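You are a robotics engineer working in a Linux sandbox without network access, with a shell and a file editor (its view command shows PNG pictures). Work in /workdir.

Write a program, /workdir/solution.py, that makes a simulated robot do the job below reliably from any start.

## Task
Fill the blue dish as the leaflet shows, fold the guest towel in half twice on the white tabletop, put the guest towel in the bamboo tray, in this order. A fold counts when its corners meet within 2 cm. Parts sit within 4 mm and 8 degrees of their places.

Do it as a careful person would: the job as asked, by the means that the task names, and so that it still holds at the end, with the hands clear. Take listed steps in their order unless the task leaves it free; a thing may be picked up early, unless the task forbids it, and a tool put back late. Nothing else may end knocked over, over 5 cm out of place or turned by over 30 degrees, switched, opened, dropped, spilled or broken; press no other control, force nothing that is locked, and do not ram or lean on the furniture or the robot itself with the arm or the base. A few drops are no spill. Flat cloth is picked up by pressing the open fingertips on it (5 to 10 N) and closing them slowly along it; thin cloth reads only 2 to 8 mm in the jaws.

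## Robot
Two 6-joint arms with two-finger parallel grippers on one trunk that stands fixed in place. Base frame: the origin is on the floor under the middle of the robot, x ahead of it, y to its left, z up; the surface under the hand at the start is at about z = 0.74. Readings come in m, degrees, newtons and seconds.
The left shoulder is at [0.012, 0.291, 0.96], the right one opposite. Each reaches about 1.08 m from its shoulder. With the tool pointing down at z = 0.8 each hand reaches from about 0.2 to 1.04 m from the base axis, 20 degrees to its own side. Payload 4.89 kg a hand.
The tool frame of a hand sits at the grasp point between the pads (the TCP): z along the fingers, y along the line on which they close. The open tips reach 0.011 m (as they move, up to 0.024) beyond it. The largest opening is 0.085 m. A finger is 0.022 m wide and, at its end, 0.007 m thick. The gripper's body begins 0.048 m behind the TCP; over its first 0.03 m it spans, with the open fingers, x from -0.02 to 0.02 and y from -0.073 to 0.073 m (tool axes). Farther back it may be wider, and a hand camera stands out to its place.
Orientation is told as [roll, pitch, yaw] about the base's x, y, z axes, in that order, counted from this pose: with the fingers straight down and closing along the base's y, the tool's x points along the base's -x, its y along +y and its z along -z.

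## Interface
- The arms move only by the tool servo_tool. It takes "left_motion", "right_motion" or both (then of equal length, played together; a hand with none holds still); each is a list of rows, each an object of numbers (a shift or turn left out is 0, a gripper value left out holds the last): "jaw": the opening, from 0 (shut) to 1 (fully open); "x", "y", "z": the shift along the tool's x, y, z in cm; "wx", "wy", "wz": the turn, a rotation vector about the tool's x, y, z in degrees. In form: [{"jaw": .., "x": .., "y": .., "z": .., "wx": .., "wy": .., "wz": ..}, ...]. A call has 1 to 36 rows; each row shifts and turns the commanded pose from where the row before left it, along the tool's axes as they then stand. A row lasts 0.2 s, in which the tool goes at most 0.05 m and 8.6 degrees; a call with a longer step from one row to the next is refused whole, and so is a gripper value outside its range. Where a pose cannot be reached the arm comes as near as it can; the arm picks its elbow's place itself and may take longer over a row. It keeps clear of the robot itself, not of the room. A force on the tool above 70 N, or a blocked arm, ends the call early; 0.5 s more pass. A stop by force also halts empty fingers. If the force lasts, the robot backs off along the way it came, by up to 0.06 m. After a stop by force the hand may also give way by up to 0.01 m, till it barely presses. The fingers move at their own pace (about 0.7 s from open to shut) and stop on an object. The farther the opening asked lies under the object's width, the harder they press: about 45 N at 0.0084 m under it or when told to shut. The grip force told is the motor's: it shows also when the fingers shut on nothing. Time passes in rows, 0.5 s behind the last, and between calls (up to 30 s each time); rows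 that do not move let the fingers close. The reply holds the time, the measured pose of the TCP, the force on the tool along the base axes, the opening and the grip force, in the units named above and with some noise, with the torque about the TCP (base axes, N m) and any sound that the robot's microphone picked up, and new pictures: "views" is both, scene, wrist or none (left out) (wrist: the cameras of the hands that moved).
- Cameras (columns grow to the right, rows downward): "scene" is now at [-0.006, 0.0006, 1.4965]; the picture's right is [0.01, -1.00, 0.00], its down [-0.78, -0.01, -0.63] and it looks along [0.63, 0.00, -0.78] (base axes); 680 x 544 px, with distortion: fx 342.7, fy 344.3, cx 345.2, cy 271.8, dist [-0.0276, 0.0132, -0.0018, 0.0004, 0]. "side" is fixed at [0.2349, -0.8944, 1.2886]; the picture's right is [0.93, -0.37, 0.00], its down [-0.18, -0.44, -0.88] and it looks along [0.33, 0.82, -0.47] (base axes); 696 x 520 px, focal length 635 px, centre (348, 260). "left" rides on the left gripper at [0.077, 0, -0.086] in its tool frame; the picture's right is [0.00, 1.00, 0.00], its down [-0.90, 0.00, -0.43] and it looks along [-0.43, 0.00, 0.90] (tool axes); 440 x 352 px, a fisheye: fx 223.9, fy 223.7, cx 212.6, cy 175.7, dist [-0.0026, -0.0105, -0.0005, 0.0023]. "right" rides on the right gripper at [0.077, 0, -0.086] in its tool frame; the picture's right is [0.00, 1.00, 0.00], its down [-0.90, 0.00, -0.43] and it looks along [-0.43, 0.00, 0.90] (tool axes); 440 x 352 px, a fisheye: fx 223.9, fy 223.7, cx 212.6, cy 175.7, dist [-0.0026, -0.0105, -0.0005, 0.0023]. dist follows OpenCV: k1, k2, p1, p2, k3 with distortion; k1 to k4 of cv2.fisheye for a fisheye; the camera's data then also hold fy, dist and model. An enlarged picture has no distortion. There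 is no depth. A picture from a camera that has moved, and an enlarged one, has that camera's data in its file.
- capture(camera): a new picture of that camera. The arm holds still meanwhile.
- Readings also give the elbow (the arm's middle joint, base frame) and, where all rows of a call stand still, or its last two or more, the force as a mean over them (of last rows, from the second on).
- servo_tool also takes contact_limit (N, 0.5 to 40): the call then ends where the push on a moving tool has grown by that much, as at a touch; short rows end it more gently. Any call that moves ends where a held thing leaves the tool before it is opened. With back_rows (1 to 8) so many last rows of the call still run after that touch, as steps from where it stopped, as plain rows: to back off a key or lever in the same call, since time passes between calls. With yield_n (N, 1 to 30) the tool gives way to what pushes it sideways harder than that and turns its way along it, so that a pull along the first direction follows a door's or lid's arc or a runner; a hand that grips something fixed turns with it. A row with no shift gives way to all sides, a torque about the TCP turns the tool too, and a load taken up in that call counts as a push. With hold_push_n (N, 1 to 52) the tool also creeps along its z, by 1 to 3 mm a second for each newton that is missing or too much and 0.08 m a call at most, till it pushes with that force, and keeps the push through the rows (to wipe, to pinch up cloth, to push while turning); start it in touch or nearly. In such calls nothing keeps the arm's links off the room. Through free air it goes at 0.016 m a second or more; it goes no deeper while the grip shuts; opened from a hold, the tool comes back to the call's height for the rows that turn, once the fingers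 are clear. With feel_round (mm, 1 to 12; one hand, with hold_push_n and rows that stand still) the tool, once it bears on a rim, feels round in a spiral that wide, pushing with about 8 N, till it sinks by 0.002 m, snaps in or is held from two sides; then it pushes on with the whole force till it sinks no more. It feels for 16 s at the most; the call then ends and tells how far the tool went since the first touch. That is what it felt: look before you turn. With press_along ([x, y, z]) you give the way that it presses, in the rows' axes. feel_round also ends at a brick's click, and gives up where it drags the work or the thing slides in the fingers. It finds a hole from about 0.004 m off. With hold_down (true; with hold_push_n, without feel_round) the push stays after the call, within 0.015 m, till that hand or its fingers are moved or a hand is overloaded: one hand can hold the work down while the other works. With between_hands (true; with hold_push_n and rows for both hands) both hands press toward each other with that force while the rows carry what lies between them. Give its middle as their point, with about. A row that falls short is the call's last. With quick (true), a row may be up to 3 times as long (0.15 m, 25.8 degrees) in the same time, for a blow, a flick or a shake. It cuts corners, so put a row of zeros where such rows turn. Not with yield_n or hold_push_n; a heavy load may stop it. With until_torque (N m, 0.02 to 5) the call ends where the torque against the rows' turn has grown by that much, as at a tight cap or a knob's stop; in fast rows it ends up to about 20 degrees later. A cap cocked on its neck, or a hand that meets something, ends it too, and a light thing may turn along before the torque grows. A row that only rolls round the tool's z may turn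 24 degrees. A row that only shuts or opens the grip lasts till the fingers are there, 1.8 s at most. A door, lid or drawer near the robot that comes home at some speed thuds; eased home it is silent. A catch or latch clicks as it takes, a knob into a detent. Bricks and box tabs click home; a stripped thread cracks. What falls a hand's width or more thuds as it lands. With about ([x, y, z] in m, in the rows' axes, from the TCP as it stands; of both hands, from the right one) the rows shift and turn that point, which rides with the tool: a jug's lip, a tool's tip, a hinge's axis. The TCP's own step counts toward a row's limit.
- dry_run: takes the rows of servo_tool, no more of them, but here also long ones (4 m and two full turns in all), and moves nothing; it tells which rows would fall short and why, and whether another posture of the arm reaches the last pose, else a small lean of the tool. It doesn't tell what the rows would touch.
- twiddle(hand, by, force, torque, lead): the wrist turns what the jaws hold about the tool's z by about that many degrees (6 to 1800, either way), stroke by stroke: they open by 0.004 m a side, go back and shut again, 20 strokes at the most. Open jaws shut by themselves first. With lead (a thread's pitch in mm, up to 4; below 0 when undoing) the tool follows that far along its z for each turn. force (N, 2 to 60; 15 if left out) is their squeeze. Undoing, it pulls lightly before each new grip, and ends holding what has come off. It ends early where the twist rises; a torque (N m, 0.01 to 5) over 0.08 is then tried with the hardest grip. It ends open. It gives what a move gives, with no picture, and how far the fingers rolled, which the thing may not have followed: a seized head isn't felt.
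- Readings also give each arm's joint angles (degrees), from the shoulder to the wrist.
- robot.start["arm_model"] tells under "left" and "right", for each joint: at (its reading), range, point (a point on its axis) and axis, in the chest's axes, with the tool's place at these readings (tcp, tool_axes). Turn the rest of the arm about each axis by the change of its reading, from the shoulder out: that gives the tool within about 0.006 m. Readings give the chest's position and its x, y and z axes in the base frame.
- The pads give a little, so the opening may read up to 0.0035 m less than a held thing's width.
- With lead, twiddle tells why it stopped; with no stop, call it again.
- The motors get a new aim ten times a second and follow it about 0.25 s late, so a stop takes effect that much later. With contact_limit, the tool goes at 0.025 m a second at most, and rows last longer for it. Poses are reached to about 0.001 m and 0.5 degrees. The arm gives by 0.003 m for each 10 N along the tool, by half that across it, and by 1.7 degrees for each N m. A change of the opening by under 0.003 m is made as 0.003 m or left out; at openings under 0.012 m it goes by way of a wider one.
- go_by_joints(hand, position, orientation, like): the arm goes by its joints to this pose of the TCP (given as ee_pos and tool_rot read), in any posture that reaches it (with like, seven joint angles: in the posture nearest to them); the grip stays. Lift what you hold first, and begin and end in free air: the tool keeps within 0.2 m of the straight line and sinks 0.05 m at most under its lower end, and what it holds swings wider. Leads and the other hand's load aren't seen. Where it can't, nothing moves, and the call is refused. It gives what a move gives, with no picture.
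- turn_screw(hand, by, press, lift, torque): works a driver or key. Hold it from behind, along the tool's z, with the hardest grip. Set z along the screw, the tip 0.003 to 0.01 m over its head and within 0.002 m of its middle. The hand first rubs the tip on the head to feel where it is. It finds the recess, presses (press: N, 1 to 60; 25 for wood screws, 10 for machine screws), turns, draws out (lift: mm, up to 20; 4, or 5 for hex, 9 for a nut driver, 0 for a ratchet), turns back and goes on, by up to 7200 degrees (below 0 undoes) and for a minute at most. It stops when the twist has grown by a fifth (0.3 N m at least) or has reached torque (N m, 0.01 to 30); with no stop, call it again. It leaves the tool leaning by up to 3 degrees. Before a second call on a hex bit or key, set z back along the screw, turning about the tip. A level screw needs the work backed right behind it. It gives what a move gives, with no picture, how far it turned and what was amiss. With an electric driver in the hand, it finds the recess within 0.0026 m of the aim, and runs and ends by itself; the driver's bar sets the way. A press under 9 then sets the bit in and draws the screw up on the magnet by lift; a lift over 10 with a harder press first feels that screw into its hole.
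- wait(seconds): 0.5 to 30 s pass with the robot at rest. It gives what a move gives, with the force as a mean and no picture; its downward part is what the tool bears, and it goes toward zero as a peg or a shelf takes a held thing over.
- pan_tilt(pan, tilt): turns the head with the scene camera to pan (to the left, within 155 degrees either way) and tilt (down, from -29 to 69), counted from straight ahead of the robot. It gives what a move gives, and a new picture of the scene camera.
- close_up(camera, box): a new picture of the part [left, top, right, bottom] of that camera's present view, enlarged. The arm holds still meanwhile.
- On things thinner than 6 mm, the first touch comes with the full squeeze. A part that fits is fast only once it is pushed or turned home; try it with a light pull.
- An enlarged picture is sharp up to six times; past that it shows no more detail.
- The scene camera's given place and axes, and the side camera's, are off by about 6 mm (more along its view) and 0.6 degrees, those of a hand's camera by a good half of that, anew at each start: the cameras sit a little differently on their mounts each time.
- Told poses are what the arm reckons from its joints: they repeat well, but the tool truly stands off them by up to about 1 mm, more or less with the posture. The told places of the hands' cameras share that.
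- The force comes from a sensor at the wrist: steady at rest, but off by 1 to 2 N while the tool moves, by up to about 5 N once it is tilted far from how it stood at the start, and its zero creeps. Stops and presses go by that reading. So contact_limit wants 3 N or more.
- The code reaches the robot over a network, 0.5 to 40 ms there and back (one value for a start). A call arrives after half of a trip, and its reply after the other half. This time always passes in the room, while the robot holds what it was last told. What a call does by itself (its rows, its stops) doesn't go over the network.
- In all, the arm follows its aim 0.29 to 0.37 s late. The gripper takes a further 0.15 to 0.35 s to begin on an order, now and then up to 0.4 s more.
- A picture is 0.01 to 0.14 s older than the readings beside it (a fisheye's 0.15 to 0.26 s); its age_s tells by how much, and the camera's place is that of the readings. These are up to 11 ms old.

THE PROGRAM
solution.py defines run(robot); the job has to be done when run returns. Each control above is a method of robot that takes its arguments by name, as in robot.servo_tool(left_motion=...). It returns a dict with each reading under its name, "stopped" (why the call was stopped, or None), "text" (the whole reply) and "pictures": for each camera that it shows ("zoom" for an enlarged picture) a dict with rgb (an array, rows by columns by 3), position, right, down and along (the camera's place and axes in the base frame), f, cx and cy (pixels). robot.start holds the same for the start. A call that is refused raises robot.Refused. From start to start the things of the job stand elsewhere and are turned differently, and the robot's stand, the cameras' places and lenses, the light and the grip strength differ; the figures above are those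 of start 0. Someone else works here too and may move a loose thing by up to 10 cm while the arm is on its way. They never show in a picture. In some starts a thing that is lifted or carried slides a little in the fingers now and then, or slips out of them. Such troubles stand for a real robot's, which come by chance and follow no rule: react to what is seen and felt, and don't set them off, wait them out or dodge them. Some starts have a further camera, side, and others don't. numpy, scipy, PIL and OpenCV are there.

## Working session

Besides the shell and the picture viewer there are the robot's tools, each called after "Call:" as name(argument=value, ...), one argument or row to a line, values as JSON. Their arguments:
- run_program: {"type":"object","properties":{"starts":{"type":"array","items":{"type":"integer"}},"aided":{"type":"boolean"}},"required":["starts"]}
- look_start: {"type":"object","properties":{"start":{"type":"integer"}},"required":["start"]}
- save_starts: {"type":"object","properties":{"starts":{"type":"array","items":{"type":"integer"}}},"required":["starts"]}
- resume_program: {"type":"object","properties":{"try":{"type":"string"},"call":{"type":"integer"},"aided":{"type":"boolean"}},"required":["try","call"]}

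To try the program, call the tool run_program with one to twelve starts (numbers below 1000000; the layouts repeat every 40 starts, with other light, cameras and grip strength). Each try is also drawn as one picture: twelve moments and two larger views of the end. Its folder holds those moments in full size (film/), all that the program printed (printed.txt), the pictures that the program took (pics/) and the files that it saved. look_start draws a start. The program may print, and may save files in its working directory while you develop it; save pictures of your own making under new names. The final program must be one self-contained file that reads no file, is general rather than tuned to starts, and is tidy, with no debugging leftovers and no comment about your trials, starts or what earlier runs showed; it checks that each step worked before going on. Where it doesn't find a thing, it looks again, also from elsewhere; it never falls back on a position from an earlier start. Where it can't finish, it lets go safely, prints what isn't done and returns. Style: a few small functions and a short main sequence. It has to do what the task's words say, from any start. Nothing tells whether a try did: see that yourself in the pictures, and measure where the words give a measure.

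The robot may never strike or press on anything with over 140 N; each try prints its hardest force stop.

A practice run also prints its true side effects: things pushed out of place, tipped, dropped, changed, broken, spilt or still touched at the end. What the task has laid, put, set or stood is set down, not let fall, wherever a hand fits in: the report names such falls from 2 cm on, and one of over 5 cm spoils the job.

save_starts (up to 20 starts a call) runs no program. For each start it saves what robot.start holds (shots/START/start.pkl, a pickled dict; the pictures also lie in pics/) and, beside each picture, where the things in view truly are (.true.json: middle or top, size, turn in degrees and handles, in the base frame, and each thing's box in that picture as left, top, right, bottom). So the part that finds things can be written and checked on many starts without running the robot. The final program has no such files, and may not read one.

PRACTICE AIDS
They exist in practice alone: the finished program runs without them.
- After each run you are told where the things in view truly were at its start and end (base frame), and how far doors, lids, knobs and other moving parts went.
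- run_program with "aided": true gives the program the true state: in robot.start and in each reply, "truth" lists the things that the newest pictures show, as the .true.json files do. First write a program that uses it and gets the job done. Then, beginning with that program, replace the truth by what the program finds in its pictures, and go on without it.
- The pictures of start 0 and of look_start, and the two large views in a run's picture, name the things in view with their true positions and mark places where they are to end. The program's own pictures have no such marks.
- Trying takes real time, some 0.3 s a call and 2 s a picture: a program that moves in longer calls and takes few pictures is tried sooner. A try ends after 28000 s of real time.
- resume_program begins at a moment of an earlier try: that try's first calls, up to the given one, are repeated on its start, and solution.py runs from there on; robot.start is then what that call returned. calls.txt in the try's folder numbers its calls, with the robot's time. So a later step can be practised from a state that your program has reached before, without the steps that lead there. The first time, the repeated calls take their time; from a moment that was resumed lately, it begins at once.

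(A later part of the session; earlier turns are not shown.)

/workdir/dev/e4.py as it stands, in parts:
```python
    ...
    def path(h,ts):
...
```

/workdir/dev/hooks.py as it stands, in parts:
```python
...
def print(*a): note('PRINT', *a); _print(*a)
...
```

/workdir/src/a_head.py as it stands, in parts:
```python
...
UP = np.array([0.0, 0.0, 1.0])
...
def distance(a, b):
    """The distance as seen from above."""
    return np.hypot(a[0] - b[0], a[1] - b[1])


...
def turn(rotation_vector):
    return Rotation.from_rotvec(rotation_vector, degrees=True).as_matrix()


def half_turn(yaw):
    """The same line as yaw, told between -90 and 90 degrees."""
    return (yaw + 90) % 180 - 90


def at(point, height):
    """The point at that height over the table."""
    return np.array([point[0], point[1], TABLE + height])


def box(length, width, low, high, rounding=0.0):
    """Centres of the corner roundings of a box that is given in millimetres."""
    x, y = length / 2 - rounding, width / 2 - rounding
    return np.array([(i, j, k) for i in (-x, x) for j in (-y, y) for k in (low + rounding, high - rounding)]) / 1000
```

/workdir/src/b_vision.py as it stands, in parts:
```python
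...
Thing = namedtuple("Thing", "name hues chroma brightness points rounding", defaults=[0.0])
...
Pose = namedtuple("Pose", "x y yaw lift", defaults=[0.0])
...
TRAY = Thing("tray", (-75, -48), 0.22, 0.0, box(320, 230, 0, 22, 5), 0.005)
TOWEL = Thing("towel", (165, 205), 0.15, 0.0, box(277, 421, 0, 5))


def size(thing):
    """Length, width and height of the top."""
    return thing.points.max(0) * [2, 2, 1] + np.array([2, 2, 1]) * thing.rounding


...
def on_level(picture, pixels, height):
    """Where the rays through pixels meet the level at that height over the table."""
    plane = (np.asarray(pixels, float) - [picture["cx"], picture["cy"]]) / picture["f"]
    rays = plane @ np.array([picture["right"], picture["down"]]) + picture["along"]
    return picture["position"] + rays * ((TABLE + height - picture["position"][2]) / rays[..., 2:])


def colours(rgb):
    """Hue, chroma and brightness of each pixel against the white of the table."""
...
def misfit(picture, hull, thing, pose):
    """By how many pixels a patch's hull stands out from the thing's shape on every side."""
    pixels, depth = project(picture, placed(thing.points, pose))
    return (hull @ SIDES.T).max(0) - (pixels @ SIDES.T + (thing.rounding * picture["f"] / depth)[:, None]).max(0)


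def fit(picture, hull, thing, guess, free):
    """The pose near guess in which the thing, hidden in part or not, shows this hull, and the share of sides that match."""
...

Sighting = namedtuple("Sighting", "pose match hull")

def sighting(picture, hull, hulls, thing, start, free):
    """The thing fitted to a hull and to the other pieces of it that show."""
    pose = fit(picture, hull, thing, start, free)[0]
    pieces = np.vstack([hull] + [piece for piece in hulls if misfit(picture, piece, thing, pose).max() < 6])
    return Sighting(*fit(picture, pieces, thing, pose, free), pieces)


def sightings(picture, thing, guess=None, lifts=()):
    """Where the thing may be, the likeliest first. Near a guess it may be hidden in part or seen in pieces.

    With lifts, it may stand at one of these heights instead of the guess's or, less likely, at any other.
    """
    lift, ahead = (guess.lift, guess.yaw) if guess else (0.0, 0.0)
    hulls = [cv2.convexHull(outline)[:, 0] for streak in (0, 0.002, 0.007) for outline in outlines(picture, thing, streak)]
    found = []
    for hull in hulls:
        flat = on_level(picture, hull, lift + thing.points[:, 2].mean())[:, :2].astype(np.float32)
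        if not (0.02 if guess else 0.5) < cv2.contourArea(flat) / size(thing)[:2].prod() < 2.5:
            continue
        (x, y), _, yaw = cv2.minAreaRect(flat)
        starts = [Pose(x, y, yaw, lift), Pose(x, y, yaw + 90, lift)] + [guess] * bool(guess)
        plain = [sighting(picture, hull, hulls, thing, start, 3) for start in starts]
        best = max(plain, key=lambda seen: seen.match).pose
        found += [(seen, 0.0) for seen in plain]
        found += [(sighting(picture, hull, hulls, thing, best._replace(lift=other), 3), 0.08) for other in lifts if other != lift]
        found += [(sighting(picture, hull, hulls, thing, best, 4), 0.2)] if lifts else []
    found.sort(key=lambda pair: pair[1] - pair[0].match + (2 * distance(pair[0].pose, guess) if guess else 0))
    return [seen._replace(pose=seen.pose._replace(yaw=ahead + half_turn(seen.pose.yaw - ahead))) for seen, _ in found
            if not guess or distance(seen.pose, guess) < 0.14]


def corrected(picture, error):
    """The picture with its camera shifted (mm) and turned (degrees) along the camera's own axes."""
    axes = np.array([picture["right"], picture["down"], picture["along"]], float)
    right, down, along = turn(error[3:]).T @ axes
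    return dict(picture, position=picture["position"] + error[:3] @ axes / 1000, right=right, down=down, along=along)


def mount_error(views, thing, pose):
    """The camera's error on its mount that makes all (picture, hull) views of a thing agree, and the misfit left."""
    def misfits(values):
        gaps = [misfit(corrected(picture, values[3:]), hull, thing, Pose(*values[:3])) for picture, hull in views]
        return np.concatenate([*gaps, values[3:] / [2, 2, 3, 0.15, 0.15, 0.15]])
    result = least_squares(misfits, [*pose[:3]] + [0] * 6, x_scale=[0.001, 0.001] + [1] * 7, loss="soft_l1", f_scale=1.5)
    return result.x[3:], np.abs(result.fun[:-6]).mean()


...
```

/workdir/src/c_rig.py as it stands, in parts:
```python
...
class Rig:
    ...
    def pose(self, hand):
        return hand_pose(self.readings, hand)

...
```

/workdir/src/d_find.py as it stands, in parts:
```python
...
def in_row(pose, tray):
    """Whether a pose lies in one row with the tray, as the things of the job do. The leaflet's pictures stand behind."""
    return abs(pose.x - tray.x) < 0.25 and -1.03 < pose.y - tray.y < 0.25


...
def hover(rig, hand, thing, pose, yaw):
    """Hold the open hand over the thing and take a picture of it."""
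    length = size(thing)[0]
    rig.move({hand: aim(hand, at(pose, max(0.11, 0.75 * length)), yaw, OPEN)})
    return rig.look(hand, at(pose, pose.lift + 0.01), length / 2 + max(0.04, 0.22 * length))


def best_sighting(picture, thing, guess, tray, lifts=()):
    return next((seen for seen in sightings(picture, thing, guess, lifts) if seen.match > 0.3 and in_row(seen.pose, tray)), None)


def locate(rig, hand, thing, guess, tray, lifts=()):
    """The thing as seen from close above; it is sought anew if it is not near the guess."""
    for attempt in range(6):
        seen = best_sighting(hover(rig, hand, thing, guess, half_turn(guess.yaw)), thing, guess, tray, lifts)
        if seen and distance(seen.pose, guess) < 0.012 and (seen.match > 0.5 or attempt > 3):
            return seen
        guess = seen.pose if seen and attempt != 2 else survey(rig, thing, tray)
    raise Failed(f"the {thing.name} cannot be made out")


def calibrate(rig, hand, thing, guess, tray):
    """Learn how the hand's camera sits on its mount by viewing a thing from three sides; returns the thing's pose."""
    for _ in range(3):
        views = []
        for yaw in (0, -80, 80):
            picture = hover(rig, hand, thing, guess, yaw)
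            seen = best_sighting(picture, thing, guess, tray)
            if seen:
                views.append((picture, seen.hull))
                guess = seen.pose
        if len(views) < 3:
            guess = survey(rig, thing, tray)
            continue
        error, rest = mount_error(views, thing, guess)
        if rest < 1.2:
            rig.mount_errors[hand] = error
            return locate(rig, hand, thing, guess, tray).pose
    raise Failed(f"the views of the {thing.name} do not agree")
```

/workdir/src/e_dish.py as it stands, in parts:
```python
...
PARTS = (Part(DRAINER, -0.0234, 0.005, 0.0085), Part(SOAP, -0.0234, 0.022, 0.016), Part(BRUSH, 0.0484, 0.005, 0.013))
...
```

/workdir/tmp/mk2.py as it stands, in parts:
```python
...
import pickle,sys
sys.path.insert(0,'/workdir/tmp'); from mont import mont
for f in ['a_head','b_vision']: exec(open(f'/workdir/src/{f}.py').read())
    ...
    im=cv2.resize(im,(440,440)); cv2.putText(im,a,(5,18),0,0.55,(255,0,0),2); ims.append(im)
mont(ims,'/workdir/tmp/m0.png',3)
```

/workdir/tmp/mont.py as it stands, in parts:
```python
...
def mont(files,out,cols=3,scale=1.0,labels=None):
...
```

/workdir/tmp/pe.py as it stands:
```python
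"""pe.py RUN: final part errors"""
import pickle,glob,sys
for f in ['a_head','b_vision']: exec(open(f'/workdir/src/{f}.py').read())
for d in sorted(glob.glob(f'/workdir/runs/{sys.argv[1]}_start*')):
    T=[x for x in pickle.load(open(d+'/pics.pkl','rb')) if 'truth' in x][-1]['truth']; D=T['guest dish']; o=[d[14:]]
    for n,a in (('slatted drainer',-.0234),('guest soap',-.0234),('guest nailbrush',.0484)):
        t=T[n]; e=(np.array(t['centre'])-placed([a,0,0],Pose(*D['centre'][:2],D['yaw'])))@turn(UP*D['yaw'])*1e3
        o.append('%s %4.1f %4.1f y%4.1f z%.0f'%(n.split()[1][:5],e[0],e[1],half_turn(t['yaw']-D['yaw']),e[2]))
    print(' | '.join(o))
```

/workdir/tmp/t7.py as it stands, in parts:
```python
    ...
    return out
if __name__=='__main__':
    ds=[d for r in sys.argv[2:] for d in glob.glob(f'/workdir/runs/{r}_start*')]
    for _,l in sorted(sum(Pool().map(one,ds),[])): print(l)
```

Call:
run_program(
  starts=[80,81,82,83,84,86,87,88,89,90,94,95],
  aided=true,
)

```text
start 80: the program ran to its end; ended at 246 s after 149 calls; force stops 0; side effects: none; picture: runs/020_start80/film.png
truly, at the start (base frame, m): guest dish middle [0.462, -0.348, 0.748], turned -84.0 degrees; slatted drainer middle [0.561, -0.303, 0.748], turned 93.0 degrees; guest soap middle [0.716, -0.311, 0.751], turned -67.0 degrees; guest nailbrush middle [0.64, -0.495, 0.754], turned -67.0 degrees; guest towel middle [0.637, 0.018, 0.743], its own corners [[0.47, 0.218, 0.743], [0.522, -0.2, 0.743], [0.797, -0.177, 0.743], [0.745, 0.24, 0.743]], 100% lying open; white tabletop top [0.72, 0.0, 0.74], turned -90.0 degrees; bamboo tray top [0.58, 0.385, 0.745], turned -90.0 degrees; leaflet middle [0.912, -0.192, 0.873], turned -93.0 degrees; bamboo tray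 middle [0.58, 0.385, 0.751], turned -90.0 degrees
truly, at the end (base frame, m): guest dish middle [0.462, -0.348, 0.748], turned -84.0 degrees; slatted drainer middle [0.46, -0.325, 0.753], turned 96.0 degrees; guest soap middle [0.46, -0.326, 0.773], turned -84.0 degrees; guest nailbrush middle [0.468, -0.395, 0.759], turned -83.0 degrees; guest towel middle [0.637, 0.018, 0.743], its own corners [[0.47, 0.218, 0.743], [0.522, -0.2, 0.743], [0.797, -0.177, 0.743], [0.745, 0.24, 0.743]], 100% lying open; white tabletop top [0.72, 0.0, 0.74], turned -90.0 degrees; bamboo tray top [0.58, 0.385, 0.745], turned -90.0 degrees

start 81: the program ran to its end; ended at 207 s after 101 calls; force stops 1, the hardest at 70 N; side effects: none; picture: runs/020_start81/film.png
truly, at the start (base frame, m): guest dish middle [0.625, -0.335, 0.748], turned -80.0 degrees; slatted drainer middle [0.762, -0.271, 0.748], turned -36.0 degrees; guest soap middle [0.811, -0.5, 0.751], turned 130.0 degrees; guest nailbrush middle [0.854, -0.27, 0.754], turned 165.0 degrees; guest towel middle [0.74, -0.001, 0.743], its own corners [[0.571, 0.198, 0.743], [0.625, -0.22, 0.743], [0.9, -0.196, 0.743], [0.847, 0.222, 0.743]], 100% lying open; white tabletop top [0.87, 0.0, 0.74], turned -90.0 degrees; bamboo tray top [0.73, 0.385, 0.745], turned -90.0 degrees; bamboo tray middle [0.73, 0.385, 0.751], turned -90.0 degrees; leaflet middle [1.016, -0.327, 0.873], turned -93.0 degrees
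truly, at the end (base frame, m): guest dish middle [0.636, -0.331, 0.748], turned -82.0 degrees; slatted drainer middle [0.691, -0.292, 0.748], turned -82.0 degrees; guest soap middle [0.811, -0.5, 0.751], turned 130.0 degrees; guest nailbrush middle [0.854, -0.27, 0.754], turned 165.0 degrees; guest towel middle [0.74, -0.001, 0.743], its own corners [[0.571, 0.198, 0.743], [0.625, -0.22, 0.743], [0.9, -0.196, 0.743], [0.847, 0.222, 0.743]], 100% lying open; white tabletop top [0.87, 0.0, 0.74], turned -90.0 degrees; bamboo tray top [0.73, 0.385, 0.745], turned -90.0 degrees

start 82: the program ran to its end; ended at 400 s after 231 calls; force stops 0; side effects: none; picture: runs/020_start82/film.png
truly, at the start (base frame, m): guest dish middle [0.537, -0.416, 0.748], turned 70.0 degrees; slatted drainer middle [0.786, -0.249, 0.748], turned 144.0 degrees; guest soap middle [0.5, -0.275, 0.751], turned -163.0 degrees; guest nailbrush middle [0.673, -0.313, 0.754], turned -122.0 degrees; guest towel middle [0.599, 0.076, 0.743], its own corners [[0.439, 0.281, 0.743], [0.477, -0.138, 0.743], [0.753, -0.124, 0.743], [0.715, 0.295, 0.743]], 100% lying open; white tabletop top [0.77, 0.05, 0.74], turned -90.0 degrees; bamboo tray top [0.63, 0.435, 0.745], turned -90.0 degrees
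truly, at the end (base frame, m): guest dish middle [0.539, -0.417, 0.748], turned 69.0 degrees; slatted drainer middle [0.531, -0.44, 0.753], turned -109.0 degrees; guest soap middle [0.53, -0.44, 0.773], turned -111.0 degrees; guest nailbrush middle [0.555, -0.372, 0.764], turned 70.0 degrees; guest towel middle [0.599, 0.076, 0.743], its own corners [[0.439, 0.281, 0.743], [0.477, -0.138, 0.743], [0.753, -0.124, 0.743], [0.715, 0.295, 0.743]], 100% lying open; white tabletop top [0.77, 0.05, 0.74], turned -90.0 degrees; bamboo tray top [0.63, 0.435, 0.745], turned -90.0 degrees

start 83: the program ran to its end; ended at 345 s after 217 calls; force stops 0; side effects: none; picture: runs/020_start83/film.png
truly, at the start (base frame, m): guest dish middle [0.579, -0.284, 0.748], turned -170.0 degrees; slatted drainer middle [0.806, -0.357, 0.748], turned -49.0 degrees; guest soap middle [0.757, -0.528, 0.751], turned -43.0 degrees; guest nailbrush middle [0.772, -0.256, 0.754], turned -41.0 degrees; guest towel middle [0.69, -0.001, 0.743], its own corners [[0.521, 0.198, 0.743], [0.575, -0.22, 0.743], [0.85, -0.196, 0.743], [0.797, 0.222, 0.743]], 100% lying open; white tabletop top [0.82, 0.0, 0.74], turned -90.0 degrees; bamboo tray top [0.68, 0.385, 0.745], turned -90.0 degrees; bamboo tray middle [0.68, 0.385, 0.751], turned -90.0 degrees
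truly, at the end (base frame, m): guest dish middle [0.579, -0.285, 0.748], turned -170.0 degrees; slatted drainer middle [0.601, -0.28, 0.753], turned 11.0 degrees; guest soap middle [0.63, -0.351, 0.762], turned 7.0 degrees; guest nailbrush middle [0.772, -0.256, 0.754], turned -41.0 degrees; guest towel middle [0.69, -0.001, 0.743], its own corners [[0.521, 0.198, 0.743], [0.575, -0.22, 0.743], [0.85, -0.196, 0.743], [0.797, 0.222, 0.743]], 100% lying open; white tabletop top [0.82, 0.0, 0.74], turned -90.0 degrees; bamboo tray top [0.68, 0.385, 0.745], turned -90.0 degrees

start 84: the program ran to its end; ended at 478 s after 261 calls; force stops 0; side effects: none; picture: runs/020_start84/film.png
truly, at the start (base frame, m): guest dish middle [0.627, -0.428, 0.748], turned 171.0 degrees; slatted drainer middle [0.768, -0.341, 0.748], turned 93.0 degrees; guest soap middle [0.868, -0.37, 0.751], turned -74.0 degrees; guest nailbrush middle [0.72, -0.527, 0.754], turned 33.0 degrees; guest towel middle [0.715, -0.028, 0.743], its own corners [[0.554, 0.176, 0.743], [0.594, -0.243, 0.743], [0.87, -0.227, 0.743], [0.829, 0.191, 0.743]], 100% lying open; white tabletop top [0.87, -0.05, 0.74], turned -90.0 degrees; bamboo tray top [0.73, 0.335, 0.745], turned -90.0 degrees
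truly, at the end (base frame, m): guest dish middle [0.628, -0.428, 0.748], turned 171.0 degrees; slatted drainer middle [0.649, -0.431, 0.753], turned 171.0 degrees; guest soap middle [0.651, -0.431, 0.773], turned -8.0 degrees; guest nailbrush middle [0.585, -0.421, 0.764], turned -9.0 degrees; guest towel middle [0.715, -0.028, 0.743], its own corners [[0.554, 0.176, 0.743], [0.594, -0.243, 0.743], [0.87, -0.227, 0.743], [0.829, 0.191, 0.743]], 100% lying open; white tabletop top [0.87, -0.05, 0.74], turned -90.0 degrees; bamboo tray top [0.73, 0.335, 0.745], turned -90.0 degrees

start 86: the program ran to its end; ended at 282 s after 156 calls; force stops 0; side effects: none; picture: runs/020_start86/film.png
truly, at the start (base frame, m): guest dish middle [0.623, -0.224, 0.748], turned -90.0 degrees; slatted drainer middle [0.815, -0.47, 0.748], turned 75.0 degrees; guest soap middle [0.911, -0.382, 0.751], turned 136.0 degrees; guest nailbrush middle [0.795, -0.273, 0.754], turned 117.0 degrees; guest towel middle [0.831, 0.063, 0.743], its own corners [[0.661, 0.261, 0.743], [0.717, -0.156, 0.743], [0.992, -0.13, 0.743], [0.936, 0.287, 0.743]], 100% lying open; white tabletop top [0.92, 0.05, 0.74], turned -90.0 degrees; bamboo tray top [0.78, 0.435, 0.745], turned -90.0 degrees; bamboo tray middle [0.78, 0.435, 0.751], turned -90.0 degrees
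truly, at the end (base frame, m): guest dish middle [0.623, -0.224, 0.748], turned -90.0 degrees; slatted drainer middle [0.624, -0.201, 0.753], turned 89.0 degrees; guest soap middle [0.624, -0.2, 0.773], turned -90.0 degrees; guest nailbrush middle [0.623, -0.271, 0.759], turned -90.0 degrees; guest towel middle [0.831, 0.063, 0.743], its own corners [[0.661, 0.261, 0.743], [0.717, -0.156, 0.743], [0.992, -0.13, 0.743], [0.936, 0.287, 0.743]], 100% lying open; white tabletop top [0.92, 0.05, 0.74], turned -90.0 degrees; bamboo tray top [0.78, 0.435, 0.745], turned -90.0 degrees

start 87: the program ran to its end; ended at 355 s after 218 calls; force stops 0; side effects: none; picture: runs/020_start87/film.png
truly, at the start (base frame, m): guest dish middle [0.464, -0.47, 0.748], turned 60.0 degrees; slatted drainer middle [0.708, -0.415, 0.748], turned -84.0 degrees; guest soap middle [0.608, -0.32, 0.751], turned 71.0 degrees; guest nailbrush middle [0.586, -0.438, 0.754], turned 52.0 degrees; guest towel middle [0.606, -0.043, 0.743], its own corners [[0.422, 0.141, 0.743], [0.509, -0.27, 0.743], [0.781, -0.224, 0.743], [0.694, 0.188, 0.743]], 100% lying open; white tabletop top [0.72, -0.05, 0.74], turned -90.0 degrees; bamboo tray top [0.58, 0.335, 0.745], turned -90.0 degrees; bamboo tray middle [0.58, 0.335, 0.751], turned -90.0 degrees
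truly, at the end (base frame, m): guest dish middle [0.465, -0.472, 0.748], turned 59.0 degrees; slatted drainer middle [0.453, -0.489, 0.753], turned 60.0 degrees; guest soap middle [0.454, -0.491, 0.773], turned 60.0 degrees; guest nailbrush middle [0.489, -0.432, 0.761], turned 58.0 degrees; guest towel middle [0.606, -0.043, 0.743], its own corners [[0.422, 0.141, 0.743], [0.509, -0.27, 0.743], [0.781, -0.224, 0.743], [0.694, 0.188, 0.743]], 100% lying open; white tabletop top [0.72, -0.05, 0.74], turned -90.0 degrees; bamboo tray top [0.58, 0.335, 0.745], turned -90.0 degrees

start 88: the program ran to its end; ended at 323 s after 186 calls; force stops 0; side effects: none; picture: runs/020_start88/film.png
truly, at the start (base frame, m): guest dish middle [0.605, -0.273, 0.748], turned 179.0 degrees; slatted drainer middle [0.706, -0.457, 0.748], turned 132.0 degrees; guest soap middle [0.745, -0.205, 0.751], turned -100.0 degrees; guest nailbrush middle [0.842, -0.24, 0.754], turned -65.0 degrees; guest towel middle [0.745, 0.05, 0.743], its own corners [[0.571, 0.244, 0.743], [0.636, -0.172, 0.743], [0.91, -0.14, 0.743], [0.845, 0.276, 0.743]], 100% lying open; white tabletop top [0.82, 0.05, 0.74], turned -90.0 degrees; bamboo tray top [0.68, 0.435, 0.745], turned -90.0 degrees
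truly, at the end (base frame, m): guest dish middle [0.605, -0.276, 0.748], turned 178.0 degrees; slatted drainer middle [0.629, -0.277, 0.753], turned 178.0 degrees; guest soap middle [0.628, -0.277, 0.773], turned 178.0 degrees; guest nailbrush middle [0.557, -0.275, 0.759], turned -2.0 degrees; guest towel middle [0.745, 0.05, 0.743], its own corners [[0.571, 0.244, 0.743], [0.636, -0.172, 0.743], [0.91, -0.14, 0.743], [0.845, 0.276, 0.743]], 100% lying open; white tabletop top [0.82, 0.05, 0.74], turned -90.0 degrees; bamboo tray top [0.68, 0.435, 0.745], turned -90.0 degrees

start 89: the program ran to its end; ended at 331 s after 203 calls; force stops 0; side effects: none; picture: runs/020_start89/film.png
truly, at the start (base frame, m): guest dish middle [0.768, -0.255, 0.748], turned 26.0 degrees; slatted drainer middle [0.802, -0.456, 0.748], turned -32.0 degrees; guest soap middle [0.91, -0.379, 0.751], turned 59.0 degrees; guest nailbrush middle [0.567, -0.32, 0.754], turned -26.0 degrees; guest towel middle [0.771, 0.079, 0.743], its own corners [[0.597, 0.273, 0.743], [0.662, -0.143, 0.743], [0.937, -0.111, 0.743], [0.871, 0.305, 0.743]], 100% lying open; white tabletop top [0.87, 0.05, 0.74], turned -90.0 degrees; bamboo tray top [0.73, 0.435, 0.745], turned -90.0 degrees; bamboo tray middle [0.73, 0.435, 0.751], turned -90.0 degrees
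truly, at the end (base frame, m): guest dish middle [0.768, -0.255, 0.748], turned 26.0 degrees; slatted drainer middle [0.748, -0.264, 0.753], turned 25.0 degrees; guest soap middle [0.798, -0.325, 0.762], turned 37.0 degrees; guest nailbrush middle [0.567, -0.32, 0.754], turned -26.0 degrees; guest towel middle [0.771, 0.079, 0.743], its own corners [[0.597, 0.273, 0.743], [0.662, -0.143, 0.743], [0.937, -0.111, 0.743], [0.871, 0.305, 0.743]], 100% lying open; white tabletop top [0.87, 0.05, 0.74], turned -90.0 degrees; bamboo tray top [0.73, 0.435, 0.745], turned -90.0 degrees

start 90: the program ran to its end; ended at 309 s after 185 calls; force stops 0; side effects: none; picture: runs/020_start90/film.png
truly, at the start (base frame, m): guest dish middle [0.682, -0.456, 0.748], turned -101.0 degrees; slatted drainer middle [0.582, -0.324, 0.748], turned -174.0 degrees; guest soap middle [0.859, -0.349, 0.751], turned 15.0 degrees; guest nailbrush middle [0.847, -0.443, 0.754], turned -87.0 degrees; guest towel middle [0.716, -0.043, 0.743], its own corners [[0.549, 0.156, 0.743], [0.601, -0.261, 0.743], [0.876, -0.238, 0.743], [0.824, 0.18, 0.743]], 100% lying open; white tabletop top [0.87, -0.05, 0.74], turned -90.0 degrees; bamboo tray top [0.73, 0.335, 0.745], turned -90.0 degrees
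truly, at the end (base frame, m): guest dish middle [0.682, -0.455, 0.748], turned -101.0 degrees; slatted drainer middle [0.688, -0.434, 0.753], turned -102.0 degrees; guest soap middle [0.688, -0.432, 0.773], turned 78.0 degrees; guest nailbrush middle [0.672, -0.504, 0.761], turned 74.0 degrees; guest towel middle [0.716, -0.043, 0.743], its own corners [[0.549, 0.156, 0.743], [0.601, -0.261, 0.743], [0.876, -0.238, 0.743], [0.824, 0.18, 0.743]], 100% lying open; white tabletop top [0.87, -0.05, 0.74], turned -90.0 degrees; bamboo tray top [0.73, 0.335, 0.745], turned -90.0 degrees

start 94: the program ran to its end; ended at 161 s after 92 calls; force stops 0; side effects: none; picture: runs/020_start94/film.png
truly, at the start (base frame, m): guest dish middle [0.56, -0.2, 0.748], turned 136.0 degrees; slatted drainer middle [0.761, -0.373, 0.748], turned 45.0 degrees; guest soap middle [0.71, -0.241, 0.751], turned -133.0 degrees; guest nailbrush middle [0.827, -0.266, 0.754], turned 76.0 degrees; guest towel middle [0.72, 0.102, 0.743], its own corners [[0.56, 0.307, 0.743], [0.597, -0.112, 0.743], [0.873, -0.099, 0.743], [0.836, 0.32, 0.743]], 100% lying open; white tabletop top [0.82, 0.1, 0.74], turned -90.0 degrees; bamboo tray top [0.68, 0.485, 0.745], turned -90.0 degrees; bamboo tray middle [0.68, 0.485, 0.751], turned -90.0 degrees
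truly, at the end (base frame, m): guest dish middle [0.56, -0.2, 0.748], turned 136.0 degrees; slatted drainer middle [0.646, -0.282, 0.751], turned -25.0 degrees; guest soap middle [0.711, -0.24, 0.751], turned -133.0 degrees; guest nailbrush middle [0.827, -0.266, 0.754], turned 76.0 degrees; guest towel middle [0.72, 0.102, 0.743], its own corners [[0.56, 0.307, 0.743], [0.597, -0.112, 0.743], [0.873, -0.099, 0.743], [0.836, 0.32, 0.743]], 100% lying open; white tabletop top [0.82, 0.1, 0.74], turned -90.0 degrees; bamboo tray top [0.68, 0.485, 0.745], turned -90.0 degrees

start 95: the program ran to its end; ended at 317 s after 190 calls; force stops 0; side effects: none; picture: runs/020_start95/film.png
truly, at the start (base frame, m): guest dish middle [0.646, -0.45, 0.748], turned -179.0 degrees; slatted drainer middle [0.766, -0.224, 0.748], turned -4.0 degrees; guest soap middle [0.881, -0.267, 0.751], turned 133.0 degrees; guest nailbrush middle [0.731, -0.356, 0.754], turned 159.0 degrees; guest towel middle [0.771, 0.071, 0.743], its own corners [[0.588, 0.257, 0.743], [0.672, -0.156, 0.743], [0.945, -0.111, 0.743], [0.861, 0.301, 0.743]], 100% lying open; white tabletop top [0.87, 0.05, 0.74], turned -90.0 degrees; bamboo tray top [0.73, 0.435, 0.745], turned -90.0 degrees; bamboo tray middle [0.73, 0.435, 0.751], turned -90.0 degrees
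truly, at the end (base frame, m): guest dish middle [0.643, -0.452, 0.748], turned 179.0 degrees; slatted drainer middle [0.666, -0.453, 0.753], turned -3.0 degrees; guest soap middle [0.711, -0.387, 0.751], turned 170.0 degrees; guest nailbrush middle [0.733, -0.338, 0.754], turned 170.0 degrees; guest towel middle [0.771, 0.071, 0.743], its own corners [[0.588, 0.257, 0.743], [0.672, -0.156, 0.743], [0.945, -0.111, 0.743], [0.861, 0.301, 0.743]], 100% lying open; white tabletop top [0.87, 0.05, 0.74], turned -90.0 degrees; bamboo tray top [0.73, 0.435, 0.745], turned -90.0 degrees
```

```bash
cd /workdir; for d in runs/020_start*; do echo "== ${d#runs/020_}: $(grep -h 'DROP\|PRINT' $d/log.txt | grep -v injected | cut -d' ' -f1,3- | sed 's/PRINT Trying again://; s/DROP//' | cut -c1-70 | tr '\n' ';')"; done; python3 tmp/pe.py 020
```

```text
== start80: #31  drainer k 4 5 off 1 z 0.753 tilt 0;#71  soap k 9 11 off 21 z 0.773 tilt 0;#113  nailbrush k 7 8 off 3 z 0.759 tilt 0;
== start81: #29  drainer k 3 6 off 61 z 0.756 tilt 17;#42  stopped in row 5 (right hand): the force on the tool passed its l;#53  the drainer is not in the fingers;#65  the drainer is not in the fingers;#77  the drainer is not in the fingers;#89  the drainer is not in the fingers;#97 PRINT END the drainer is not in its place;
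== start82: #29  drainer k 11 15 off 77 z 0.758 tilt 17;#69  soap k 6 7 off 59 z 0.758 tilt 22;#81  the fingers do not get down beside the soap;#92  the soap is not in the fingers;#156  nailbrush k 4 6 off 76 z 0.756 tilt 90;
== start83: #28  stopped in row 6 (right hand): the held thing left the tool; the ;#43  drainer k 6 9 off 38 z 0.76 tilt 14;#85  soap k 10 12 off 75 z 0.762 tilt 90;#107  the soap is not in the fingers;#129  the soap is not in the fingers;#151  the soap is not in the fingers;#173  the soap is not in the fingers;#195  the soap is not in the fingers;#213 PRINT END the soap is not in its place;
== start84: #31  drainer k 9 11 off 7 z 0.76 tilt 11;#71  soap k 7 10 off 69 z 0.766 tilt 28;#146  nailbrush k 7 8 off 3 z 0.763 tilt 21;#257 PRINT END the nailbrush is not in its place;
== start86: #31  drainer k 13 14 off 14 z 0.764 tilt 1;#73  soap k 17 18 off 5 z 0.773 tilt 0;#111  nailbrush k 20 21 off 1 z 0.759 tilt 0;
== start87: #31  drainer k 18 20 off 11 z 0.764 tilt 1;#77  soap k 6 10 off 85 z 0.767 tilt 0;#119  nailbrush k 1 4 off 68 z 0.756 tilt 90;#159  the nailbrush is not in the fingers;
== start88: #29  drainer k 5 8 off 64 z 0.758 tilt 12;#41  the fingers do not get down beside the drainer;#51  the fingers do not get down beside the drainer;#68  stopped in row 3 (right hand): the held thing left the tool; the ;#108  soap k 10 11 off 2 z 0.773 tilt 0;#148  nailbrush k 10 12 off 45 z 0.798 tilt 0;
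== start89: #29  drainer k 6 8 off 16 z 0.761 tilt 15;#71  soap k 6 8 off 72 z 0.762 tilt 90;#93  the soap is not in the fingers;#115  the soap is not in the fingers;#137  the soap is not in the fingers;#159  the soap is not in the fingers;#181  the soap is not in the fingers;#199 PRINT END the soap is not in its place;
== start90: #31  drainer k 9 10 off 5 z 0.759 tilt 12;#69  stopped in row 4 (right hand): the held thing left the tool; the ;#111  nailbrush k 20 23 off 6 z 0.767 tilt 79;
== start94: #29  drainer k 8 12 off 97 z 0.751 tilt 4;#41  the fingers do not get down beside the drainer;#51  the fingers do not get down beside the drainer;#61  the fingers do not get down beside the drainer;#71  the fingers do not get down beside the drainer;#81  the fingers do not get down beside the drainer;#88 PRINT END the drainer is not in its place;
== start95: #29  drainer k 6 10 off 78 z 0.764 tilt 28;#42  the drainer is not in the fingers;#78  stopped in row 5 (right hand): the held thing left the tool; the ;#118  soap k 9 12 off 64 z 0.761 tilt 34;#133  the soap is not in the fingers;#148  the soap is not in the fingers;#159  the soap is not in the fingers;#169  the fingers do not get down beside the soap;#179  the fingers do not get down beside the soap;#186 PRINT END the soap is not in its place;
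020_start80 | drain  0.3  0.4 y 0.0 z13 | soap  1.3  0.3 y 0.0 z33 | nailb -1.0  1.1 y 1.0 z19
020_start81 | drain -7.6 59.9 y 0.0 z8 | soap 215.1 149.8 y32.0 z11 | nailb -78.5 224.4 y67.0 z14
020_start82 | drain -0.9 -0.8 y 2.0 z13 | soap -1.3  0.2 y 0.0 z33 | nailb -0.7  1.2 y 1.0 z24
020_start83 | drain  0.9 -1.1 y 1.0 z13 | soap -15.4 73.9 y-3.0 z22 | nailb -243.5  5.0 y-51.0 z14
020_start84 | drain  2.2 -0.3 y 0.0 z13 | soap  0.2 -0.6 y 1.0 z33 | nailb -4.8 -0.2 y 0.0 z24
020_start86 | drain  0.4  1.0 y-1.0 z13 | soap -0.6  1.0 y 0.0 z33 | nailb -1.4  0.0 y 0.0 z19
020_start87 | drain  2.6  1.5 y 1.0 z13 | soap  1.4 -0.4 y 1.0 z33 | nailb -1.8  0.0 y-1.0 z21
020_start88 | drain -0.6  0.2 y 0.0 z13 | soap  0.4  0.2 y 0.0 z33 | nailb -0.4  0.7 y 0.0 z19
020_start89 | drain  1.5  0.7 y-1.0 z13 | soap 19.7 -76.1 y11.0 z22 | nailb -257.6 29.7 y-52.0 z14
020_start90 | drain  1.6  1.9 y-1.0 z13 | soap -0.3  1.5 y-1.0 z33 | nailb  1.6 -0.5 y-5.0 z21
020_start94 | drain -95.4 -0.8 y19.0 z11 | soap -113.0 -76.1 y-89.0 z11 | nailb -286.3 -138.0 y-60.0 z14
020_start95 | drain  0.4  0.6 y-2.0 z13 | soap -43.5 -66.2 y-9.0 z11 | nailb -136.4 -115.6 y-9.0 z14
```

```bash
cd /workdir; cat > tmp/after.py <<'EOF'
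"""after.py RUN start:thing ... : the first close view of the thing after its drop"""
import pickle,sys,re
sys.path.insert(0,'/workdir/tmp'); from mont import mont
for f in ['a_head','b_vision']: exec(open(f'/workdir/src/{f}.py').read())
ims=[]
for a in sys.argv[2:]:
    s,th=a.split(':'); d=f'/workdir/runs/{sys.argv[1]}_start{s}'
    n=[int(l.split()[0][1:]) for l in open(d+'/log.txt') if f'DROP {th}' in l][0]
    P=pickle.load(open(d+'/pics.pkl','rb')); x=[x for x in P if x['n']>n and x['thing'].startswith(th) and x['guess']]
    x=x[1] if len(x)>1 and x[1]['n']-x[0]['n']<3 else x[0]
    im=cv2.resize(np.ascontiguousarray(x['pic']['rgb'][...,::-1]),(330,330)); cv2.putText(im,f"{a} #{x['n']}",(5,18),0,0.55,(255,0,0),2); ims.append(im)
mont(ims,'/workdir/tmp/m0.png',4)
EOF
python3 tmp/after.py 020 81:drainer 88:drainer 94:drainer 95:drainer 82:soap 83:soap 84:soap 95:soap 82:nail 84:nail 87:nail 90:nail
```

```text
(no output)
```

View /workdir/tmp/m0.png

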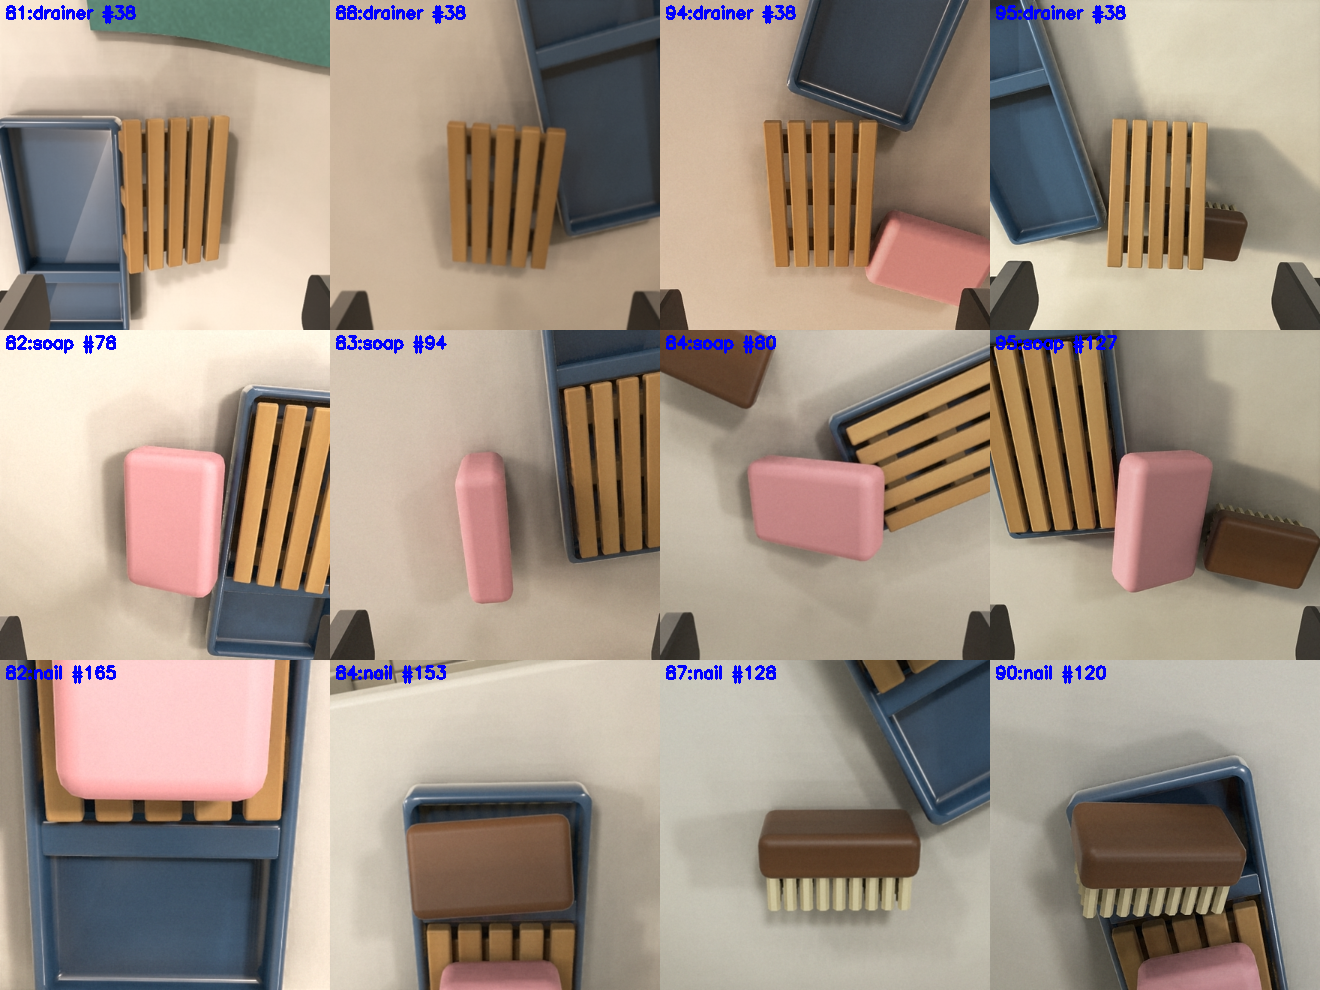

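```bash
cd /workdir; for s in 82 87 90; do echo == $s; grep -A100 "DROP nail" runs/020_start$s/log.txt | grep "see nail\|end\|FAIL" | cut -c1-80 | head -14; done; for s in 83 89; do grep -A100 "DROP soap" runs/020_start$s/log.txt | grep "see soap" | cut -c1-80 | head -7; done; python3 - <<'EOF'
import re,glob,collections,numpy as np
M=collections.defaultdict(list)
for f in glob.glob('/workdir/runs/01[78]_start*/log.txt'):
    L=open(f).read().split('\n')
    for a,b in zip(L,L[1:]):
        m=re.search(r'see (\w+) .* m([\d.]+) l([-\d.]+)',a)
        if m and 'pick begin' in b: M[m[1],m[3]=='0.0'].append((float(m[2]),float(m[3])))
for k in M: print(k,len(M[k]),sorted(M[k])[:6])
EOF
```

```text
== 82
#156 t269 set_down FAILED injected
#163 t276   see nailbrush err(-66.7 -36.3 5.5 l-87.1) m0.45 l-87.1
#165 t277   see nailbrush err(-60.2 -67.9 13.8 l-87.1) m0.38 l-87.1
#167 t279   see nailbrush err(-70.5 -71.1 11.8 l-87.1) m0.24 l-87.1
#172 t287   see nailbrush err(2.8 7.9 26.0 l0.0) m0.36 l0.0
#174 t293   see nailbrush err(3.4 5.3 14.2 l0.0) m0.41 l0.0
#179 t312 pick end R [ 0.622 -0.33   0.822] w 85.3 56.2
#181 t314   see nailbrush err(7.2 9.4 -1.2 l-0.0) m0.55 l48.0
#185 t323   see nailbrush err(7.1 8.9 -60.5 l0.3) m0.54 l48.3
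#189 t332   see nailbrush err(6.9 9.5 -56.9 l0.4) m0.56 l48.4
#194 t345 set_down end R [ 0.554 -0.377  0.834] w 85.3 85.0
#202 t350   see nailbrush err(1.2 0.7 0.2 l-0.0) m0.79 l5.0
#207 t365 pick end R [ 0.559 -0.368  0.822] w 85.3 54.0
#209 t366   see nailbrush err(-27.7 -70.5 -87.6 l10.6) m0.85 l59.6
== 87
#119 t198 set_down FAILED injected
#126 t205   see nailbrush err(-1.5 -2.2 -4.8 l5.0) m0.41 l5.0
#128 t207   see nailbrush err(-0.4 -0.9 -4.7 l0.0) m0.46 l0.0
#130 t209   see nailbrush err(-0.3 -0.7 -4.9 l0.0) m0.44 l0.0
#135 t216   see nailbrush err(2.6 1.4 -0.3 l0.0) m0.46 l0.0
#137 t217   see nailbrush err(-0.1 -0.3 -4.9 l0.0) m0.46 l0.0
#142 t232 pick end R [ 0.553 -0.449  0.823] w 85.3 54.1
#144 t233   see nailbrush err(2.8 2.1 -47.5 l-13.6) m0.87 l33.4
#149 t246 set_down end R [ 0.488 -0.43   0.833] w 85.3 84.8
#153 t248   see nailbrush err(-0.2 -5.4 74.2 l-0.0) m0.48 l5.0
#155 t250   see nailbrush err(-0.1 -5.4 74.4 l-0.0) m0.50 l5.0
#159 t263 pick FAILED the nailbrush is not in the fingers
#167 t272   see nailbrush err(-0.9 -4.6 70.8 l-0.0) m0.52 l5.0
#172 t286 pick end R [ 0.486 -0.437  0.822] w 85.3 55.9
== 90
#111 t196 set_down FAILED injected
#118 t204   see nailbrush err(-5.0 -5.1 -45.9 l2.0) m0.46 l5.0
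#120 t205   see nailbrush err(-3.4 -4.1 -46.0 l2.0) m0.46 l5.0
#122 t206   see nailbrush err(-3.7 -4.5 -45.8 l2.0) m0.47 l5.0
#127 t214   see nailbrush err(-3.2 -0.1 -54.3 l-3.0) m0.37 l0.0
#129 t216   see nailbrush err(-0.3 -3.0 -48.5 l-3.0) m0.47 l0.0
#134 t231 pick end R [ 0.679 -0.508  0.822] w 85.3 53.9
#136 t232   see nailbrush err(0.9 4.0 -17.6 l-13.8) m0.81 l48.2
#141 t246 set_down end R [ 0.673 -0.509  0.818] w 85.3 85.3
#145 t248   see nailbrush err(0.8 0.4 -0.8 l-0.0) m0.53 l5.0
#150 t263 pick end R [ 0.673 -0.508  0.823] w 85.3 54.2
#152 t264   see nailbrush err(0.8 2.2 -52.3 l-11.7) m0.87 l36.3
#157 t276 set_down end R [ 0.672 -0.504  0.83 ] w 85.3 84.9
#161 t279   see nailbrush err(0.2 -0.4 3.0 l-0.0) m0.48 l5.0
#92 t155   see soap err(-6.4 10.1 -4.3 l22.0) m0.37 l22.0
#94 t157   see soap err(-5.5 8.5 -8.0 l22.0) m0.34 l22.0
#96 t158   see soap err(-4.0 0.7 23.1 l22.0) m0.41 l22.0
#101 t166   see soap err(1.8 4.0 -14.3 l0.0) m0.31 l0.0
#103 t168   see soap err(1.9 -3.9 13.9 l0.0) m0.31 l0.0
#114 t190   see soap err(-5.8 7.4 -2.7 l22.0) m0.37 l22.0
#116 t191   see soap err(-3.7 0.3 23.1 l22.0) m0.40 l22.0
#78 t131   see soap err(-7.2 2.1 18.3 l22.0) m0.43 l22.0
#80 t133   see soap err(-2.6 -2.3 -21.7 l22.0) m0.39 l22.0
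#82 t135   see soap err(-0.0 -9.0 3.1 l22.0) m0.37 l22.0
#87 t144   see soap err(5.8 2.1 -19.0 l0.0) m0.35 l0.0
#89 t146   see soap err(6.6 2.6 -18.9 l0.0) m0.33 l0.0
#100 t166   see soap err(1.5 -9.7 1.3 l22.0) m0.40 l22.0
#102 t168   see soap err(1.6 -10.5 5.5 l22.0) m0.33 l22.0
('drainer', True) 26 [(0.89, 0.0), (0.9, 0.0), (0.9, 0.0), (0.91, 0.0), (0.91, 0.0), (0.91, 0.0)]
('soap', True) 28 [(0.76, 0.0), (0.85, 0.0), (0.88, 0.0), (0.9, 0.0), (0.9, 0.0), (0.91, 0.0)]
('soap', False) 2 [(0.73, 22.0), (0.97, 22.0)]
('nailbrush', True) 26 [(0.81, 0.0), (0.81, 0.0), (0.87, 0.0), (0.89, 0.0), (0.9, 0.0), (0.91, 0.0)]
('nailbrush', False) 13 [(0.5, 5.0), (0.85, 9.3), (0.91, 8.6), (0.91, 8.9), (0.93, 8.3), (0.94, 7.4)]
```

```bash
cd /workdir; cp -r src tmp/src_before_recovery; python3 - <<'EOF'
p='src/a_head.py'; s=open(p).read()
s=s.replace('''TOWEL = Thing("towel", (165, 205), 0.15, 0.0, box(277, 421, 0, 5))
''','''TOWEL = Thing("towel", (165, 205), 0.15, 0.0, box(277, 421, 0, 5))
# The points of things that lie on their side or on their back.
TOPPLED = {"soap": [box(22, 67.6, 0, 43.4, 5)], "nailbrush": [box(16, 53.5, 0, 31.5, 4.2), box(31.5, 53.5, 0, 16, 4.2)]}
''')
open(p,'w').write(s)
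p='src/b_vision.py'; s=open(p).read()
s=s.replace('Sighting = namedtuple("Sighting", "pose match hull")','Sighting = namedtuple("Sighting", "pose match hull thing picture")')
s=s.replace('return Sighting(*fit(picture, pieces, thing, pose, free), pieces)','return Sighting(*fit(picture, pieces, thing, pose, free), pieces, thing, picture)')
s=s.replace('for streak in (0, 0.002, 0.007)','for streak in (0, 0.002, 0.007, 0.012)')
s=s.replace('''            if not guess or distance(seen.pose, guess) < 0.14]
''','''            if -0.005 < seen.pose.lift < 0.06 and (not guess or distance(seen.pose, guess) < 0.14)]


def clutter(seen):
    """Places that other things take up round a sighted one."""
    mask = (colours(seen.picture["rgb"])[1] > 0.22).astype(np.uint8)
    own = cv2.fillConvexPoly(np.zeros_like(mask), cv2.convexHull(seen.hull), 1)
    rows, columns = np.nonzero((mask > cv2.dilate(own, np.ones((15, 15), np.uint8)))[::3, ::3])
    return on_level(seen.picture, np.stack([columns, rows], -1) * 3, 0.015)
''')
s=s.replace('''    """The camera's error on its mount that makes all (picture, hull) views of a thing agree, and the misfit left."""''','''    """The camera's error on its mount that makes all sightings of a thing agree, and the misfit left."""''')
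s=s.replace('def mount_error(views, thing, pose):','def mount_error(views):')
s=s.replace('gaps = [misfit(corrected(picture, values[3:]), hull, thing, Pose(*values[:3])) for picture, hull in views]','gaps = [misfit(corrected(seen.picture, values[3:]), seen.hull, seen.thing, Pose(*values[:3])) for seen in views]')
s=s.replace('least_squares(misfits, [*pose[:3]] + [0] * 6,','least_squares(misfits, [*views[-1].pose[:3]] + [0] * 6,')
open(p,'w').write(s)
p='src/d_find.py'; s=open(p).read()
old=s[s.index('def best_sighting'):s.index('def locate')]
new='''def best_sighting(picture, thing, guess, tray, lifts=()):
    """The likeliest sighting of the thing: upright or, if that fits badly, toppled."""
    best = None
    for shape in [thing] + [thing._replace(points=points) for points in TOPPLED.get(thing.name, [])]:
        if not best or best.match < 0.7:
            found = [seen for seen in sightings(picture, shape, guess, lifts) if seen.match > 0.3 and in_row(seen.pose, tray)]
            if found and (not best or found[0].match > best.match + 0.1):
                best = found[0]
    return best


'''
s=s.replace(old,new)
s=s.replace('''            picture = hover(rig, hand, thing, guess, yaw)
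            seen = best_sighting(picture, thing, guess, tray)
            if seen:
                views.append((picture, seen.hull))
''','''            seen = best_sighting(hover(rig, hand, thing, guess, yaw), thing, guess, tray)
            if seen:
                views.append(seen)
''').replace('mount_error(views, thing, guess)','mount_error(views)')
open(p,'w').write(s)
EOF
cat > tmp/t8.py <<'EOF'
"""best_sighting and hemming on recorded hover pictures"""
import pickle,glob,sys,collections
from multiprocessing import Pool
for f in ['a_head','b_vision','c_rig','d_find','e_dish']: exec(open(f'/workdir/src/{f}.py').read())
TH={p.thing.name:p for p in PARTS}
NAMES = {'dish': 'guest dish', 'drainer': 'slatted drainer', 'soap': 'guest soap', 'nailbrush': 'guest nailbrush', 'tray': 'bamboo tray'}
def hem(seen):
    along,across=np.abs((clutter(seen)-at(seen.pose,0))@turn(UP*seen.pose.yaw))[:,:2].T
    return int(((along<0.013)&(across>size(seen.thing)[1]/2)&(across<size(seen.thing)[1]/2+0.015)).sum())
def one(d):
    out=[]; done=set()
    for x in pickle.load(open(d+'/pics.pkl','rb')):
        if x['thing'] not in TH or x['guess'] is None or len(x['free'])!=2 or x['n'] in done: continue
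        done.add(x['n'])
        t=x['truth'][NAMES[x['thing']]]; pic=x['pic']; part=TH[x['thing']]; c=t['centre']; g=Pose(*x['guess'])
        if distance(g,c)>.025: continue
        tr=x['truth']['bamboo tray']; tray=Pose(*tr.get('top',tr.get('centre'))[:2],0)
        D=x['truth']['guest dish']; u=np.abs((np.array(c)-D['centre'])@turn(UP*D['yaw'])); on=u[0]<.065 and u[1]<.025
        s=best_sighting(pic,part.thing,g,tray,(0.0,part.lift)); tilt=t.get('tilt',0)
        kind=(x['thing'],'dish' if on else 'table','flat' if tilt<3 else 'tilted' if tilt<60 else 'toppled')
        out.append((kind,d[14:].replace('_start','/')+':%d'%x['n'],None if not s else (s.thing is part.thing,round(s.match,2),round(s.pose.lift*1e3),round(distance(s.pose,c)*1e3),round(half_turn(s.pose.yaw-t['yaw'])),hem(s))))
    return out
if __name__=='__main__':
    ds=[d for r in sys.argv[1:] for d in glob.glob(f'/workdir/runs/{r}_start*')]
    R=collections.defaultdict(list)
    for k,w,e in sum(Pool().map(one,ds),[]): R[k].append((w,e))
    for k in sorted(R):
        L=R[k]
        if k[2]=='flat': L=[(w,e) for w,e in L if not e or not e[0] or e[1]<.7 or e[3]>3 or (k[1]=='table' and (e[5]>0 or e[2]!=0))]
        seen=set(); L=[(w,e) for w,e in L if (w.split(':')[0],e and (e[0],e[5]>10,e[1]>.7)) not in seen and not seen.add((w.split(':')[0],e and (e[0],e[5]>10,e[1]>.7)))]
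        print(k,len(R[k]),' '.join('%s=%s'%(w,e and ('U' if e[0] else 'T')+'%.2f,l%d,d%d,y%d,h%d'%e[1:]) for w,e in L))
EOF
OMP_NUM_THREADS=1 python3 tmp/t8.py 016 017 018 020
```

```text
multiprocessing.pool.RemoteTraceback: 
"""
Traceback (most recent call last):
  File "/workdir/tmp/t8.py", line 19, in one
    s=best_sighting(pic,part.thing,g,tray,(0.0,part.lift)); tilt=t.get('tilt',0)
  File "<string>", line 42, in best_sighting
NameError: name 'TOPPLED' is not defined
"""

The above exception was the direct cause of the following exception:

Traceback (most recent call last):
  File "/workdir/tmp/t8.py", line 26, in <module>
    for k,w,e in sum(Pool().map(one,ds),[]): R[k].append((w,e))
                     ~~~~~~~~~~^^^^^^^^
NameError: name 'TOPPLED' is not defined
```

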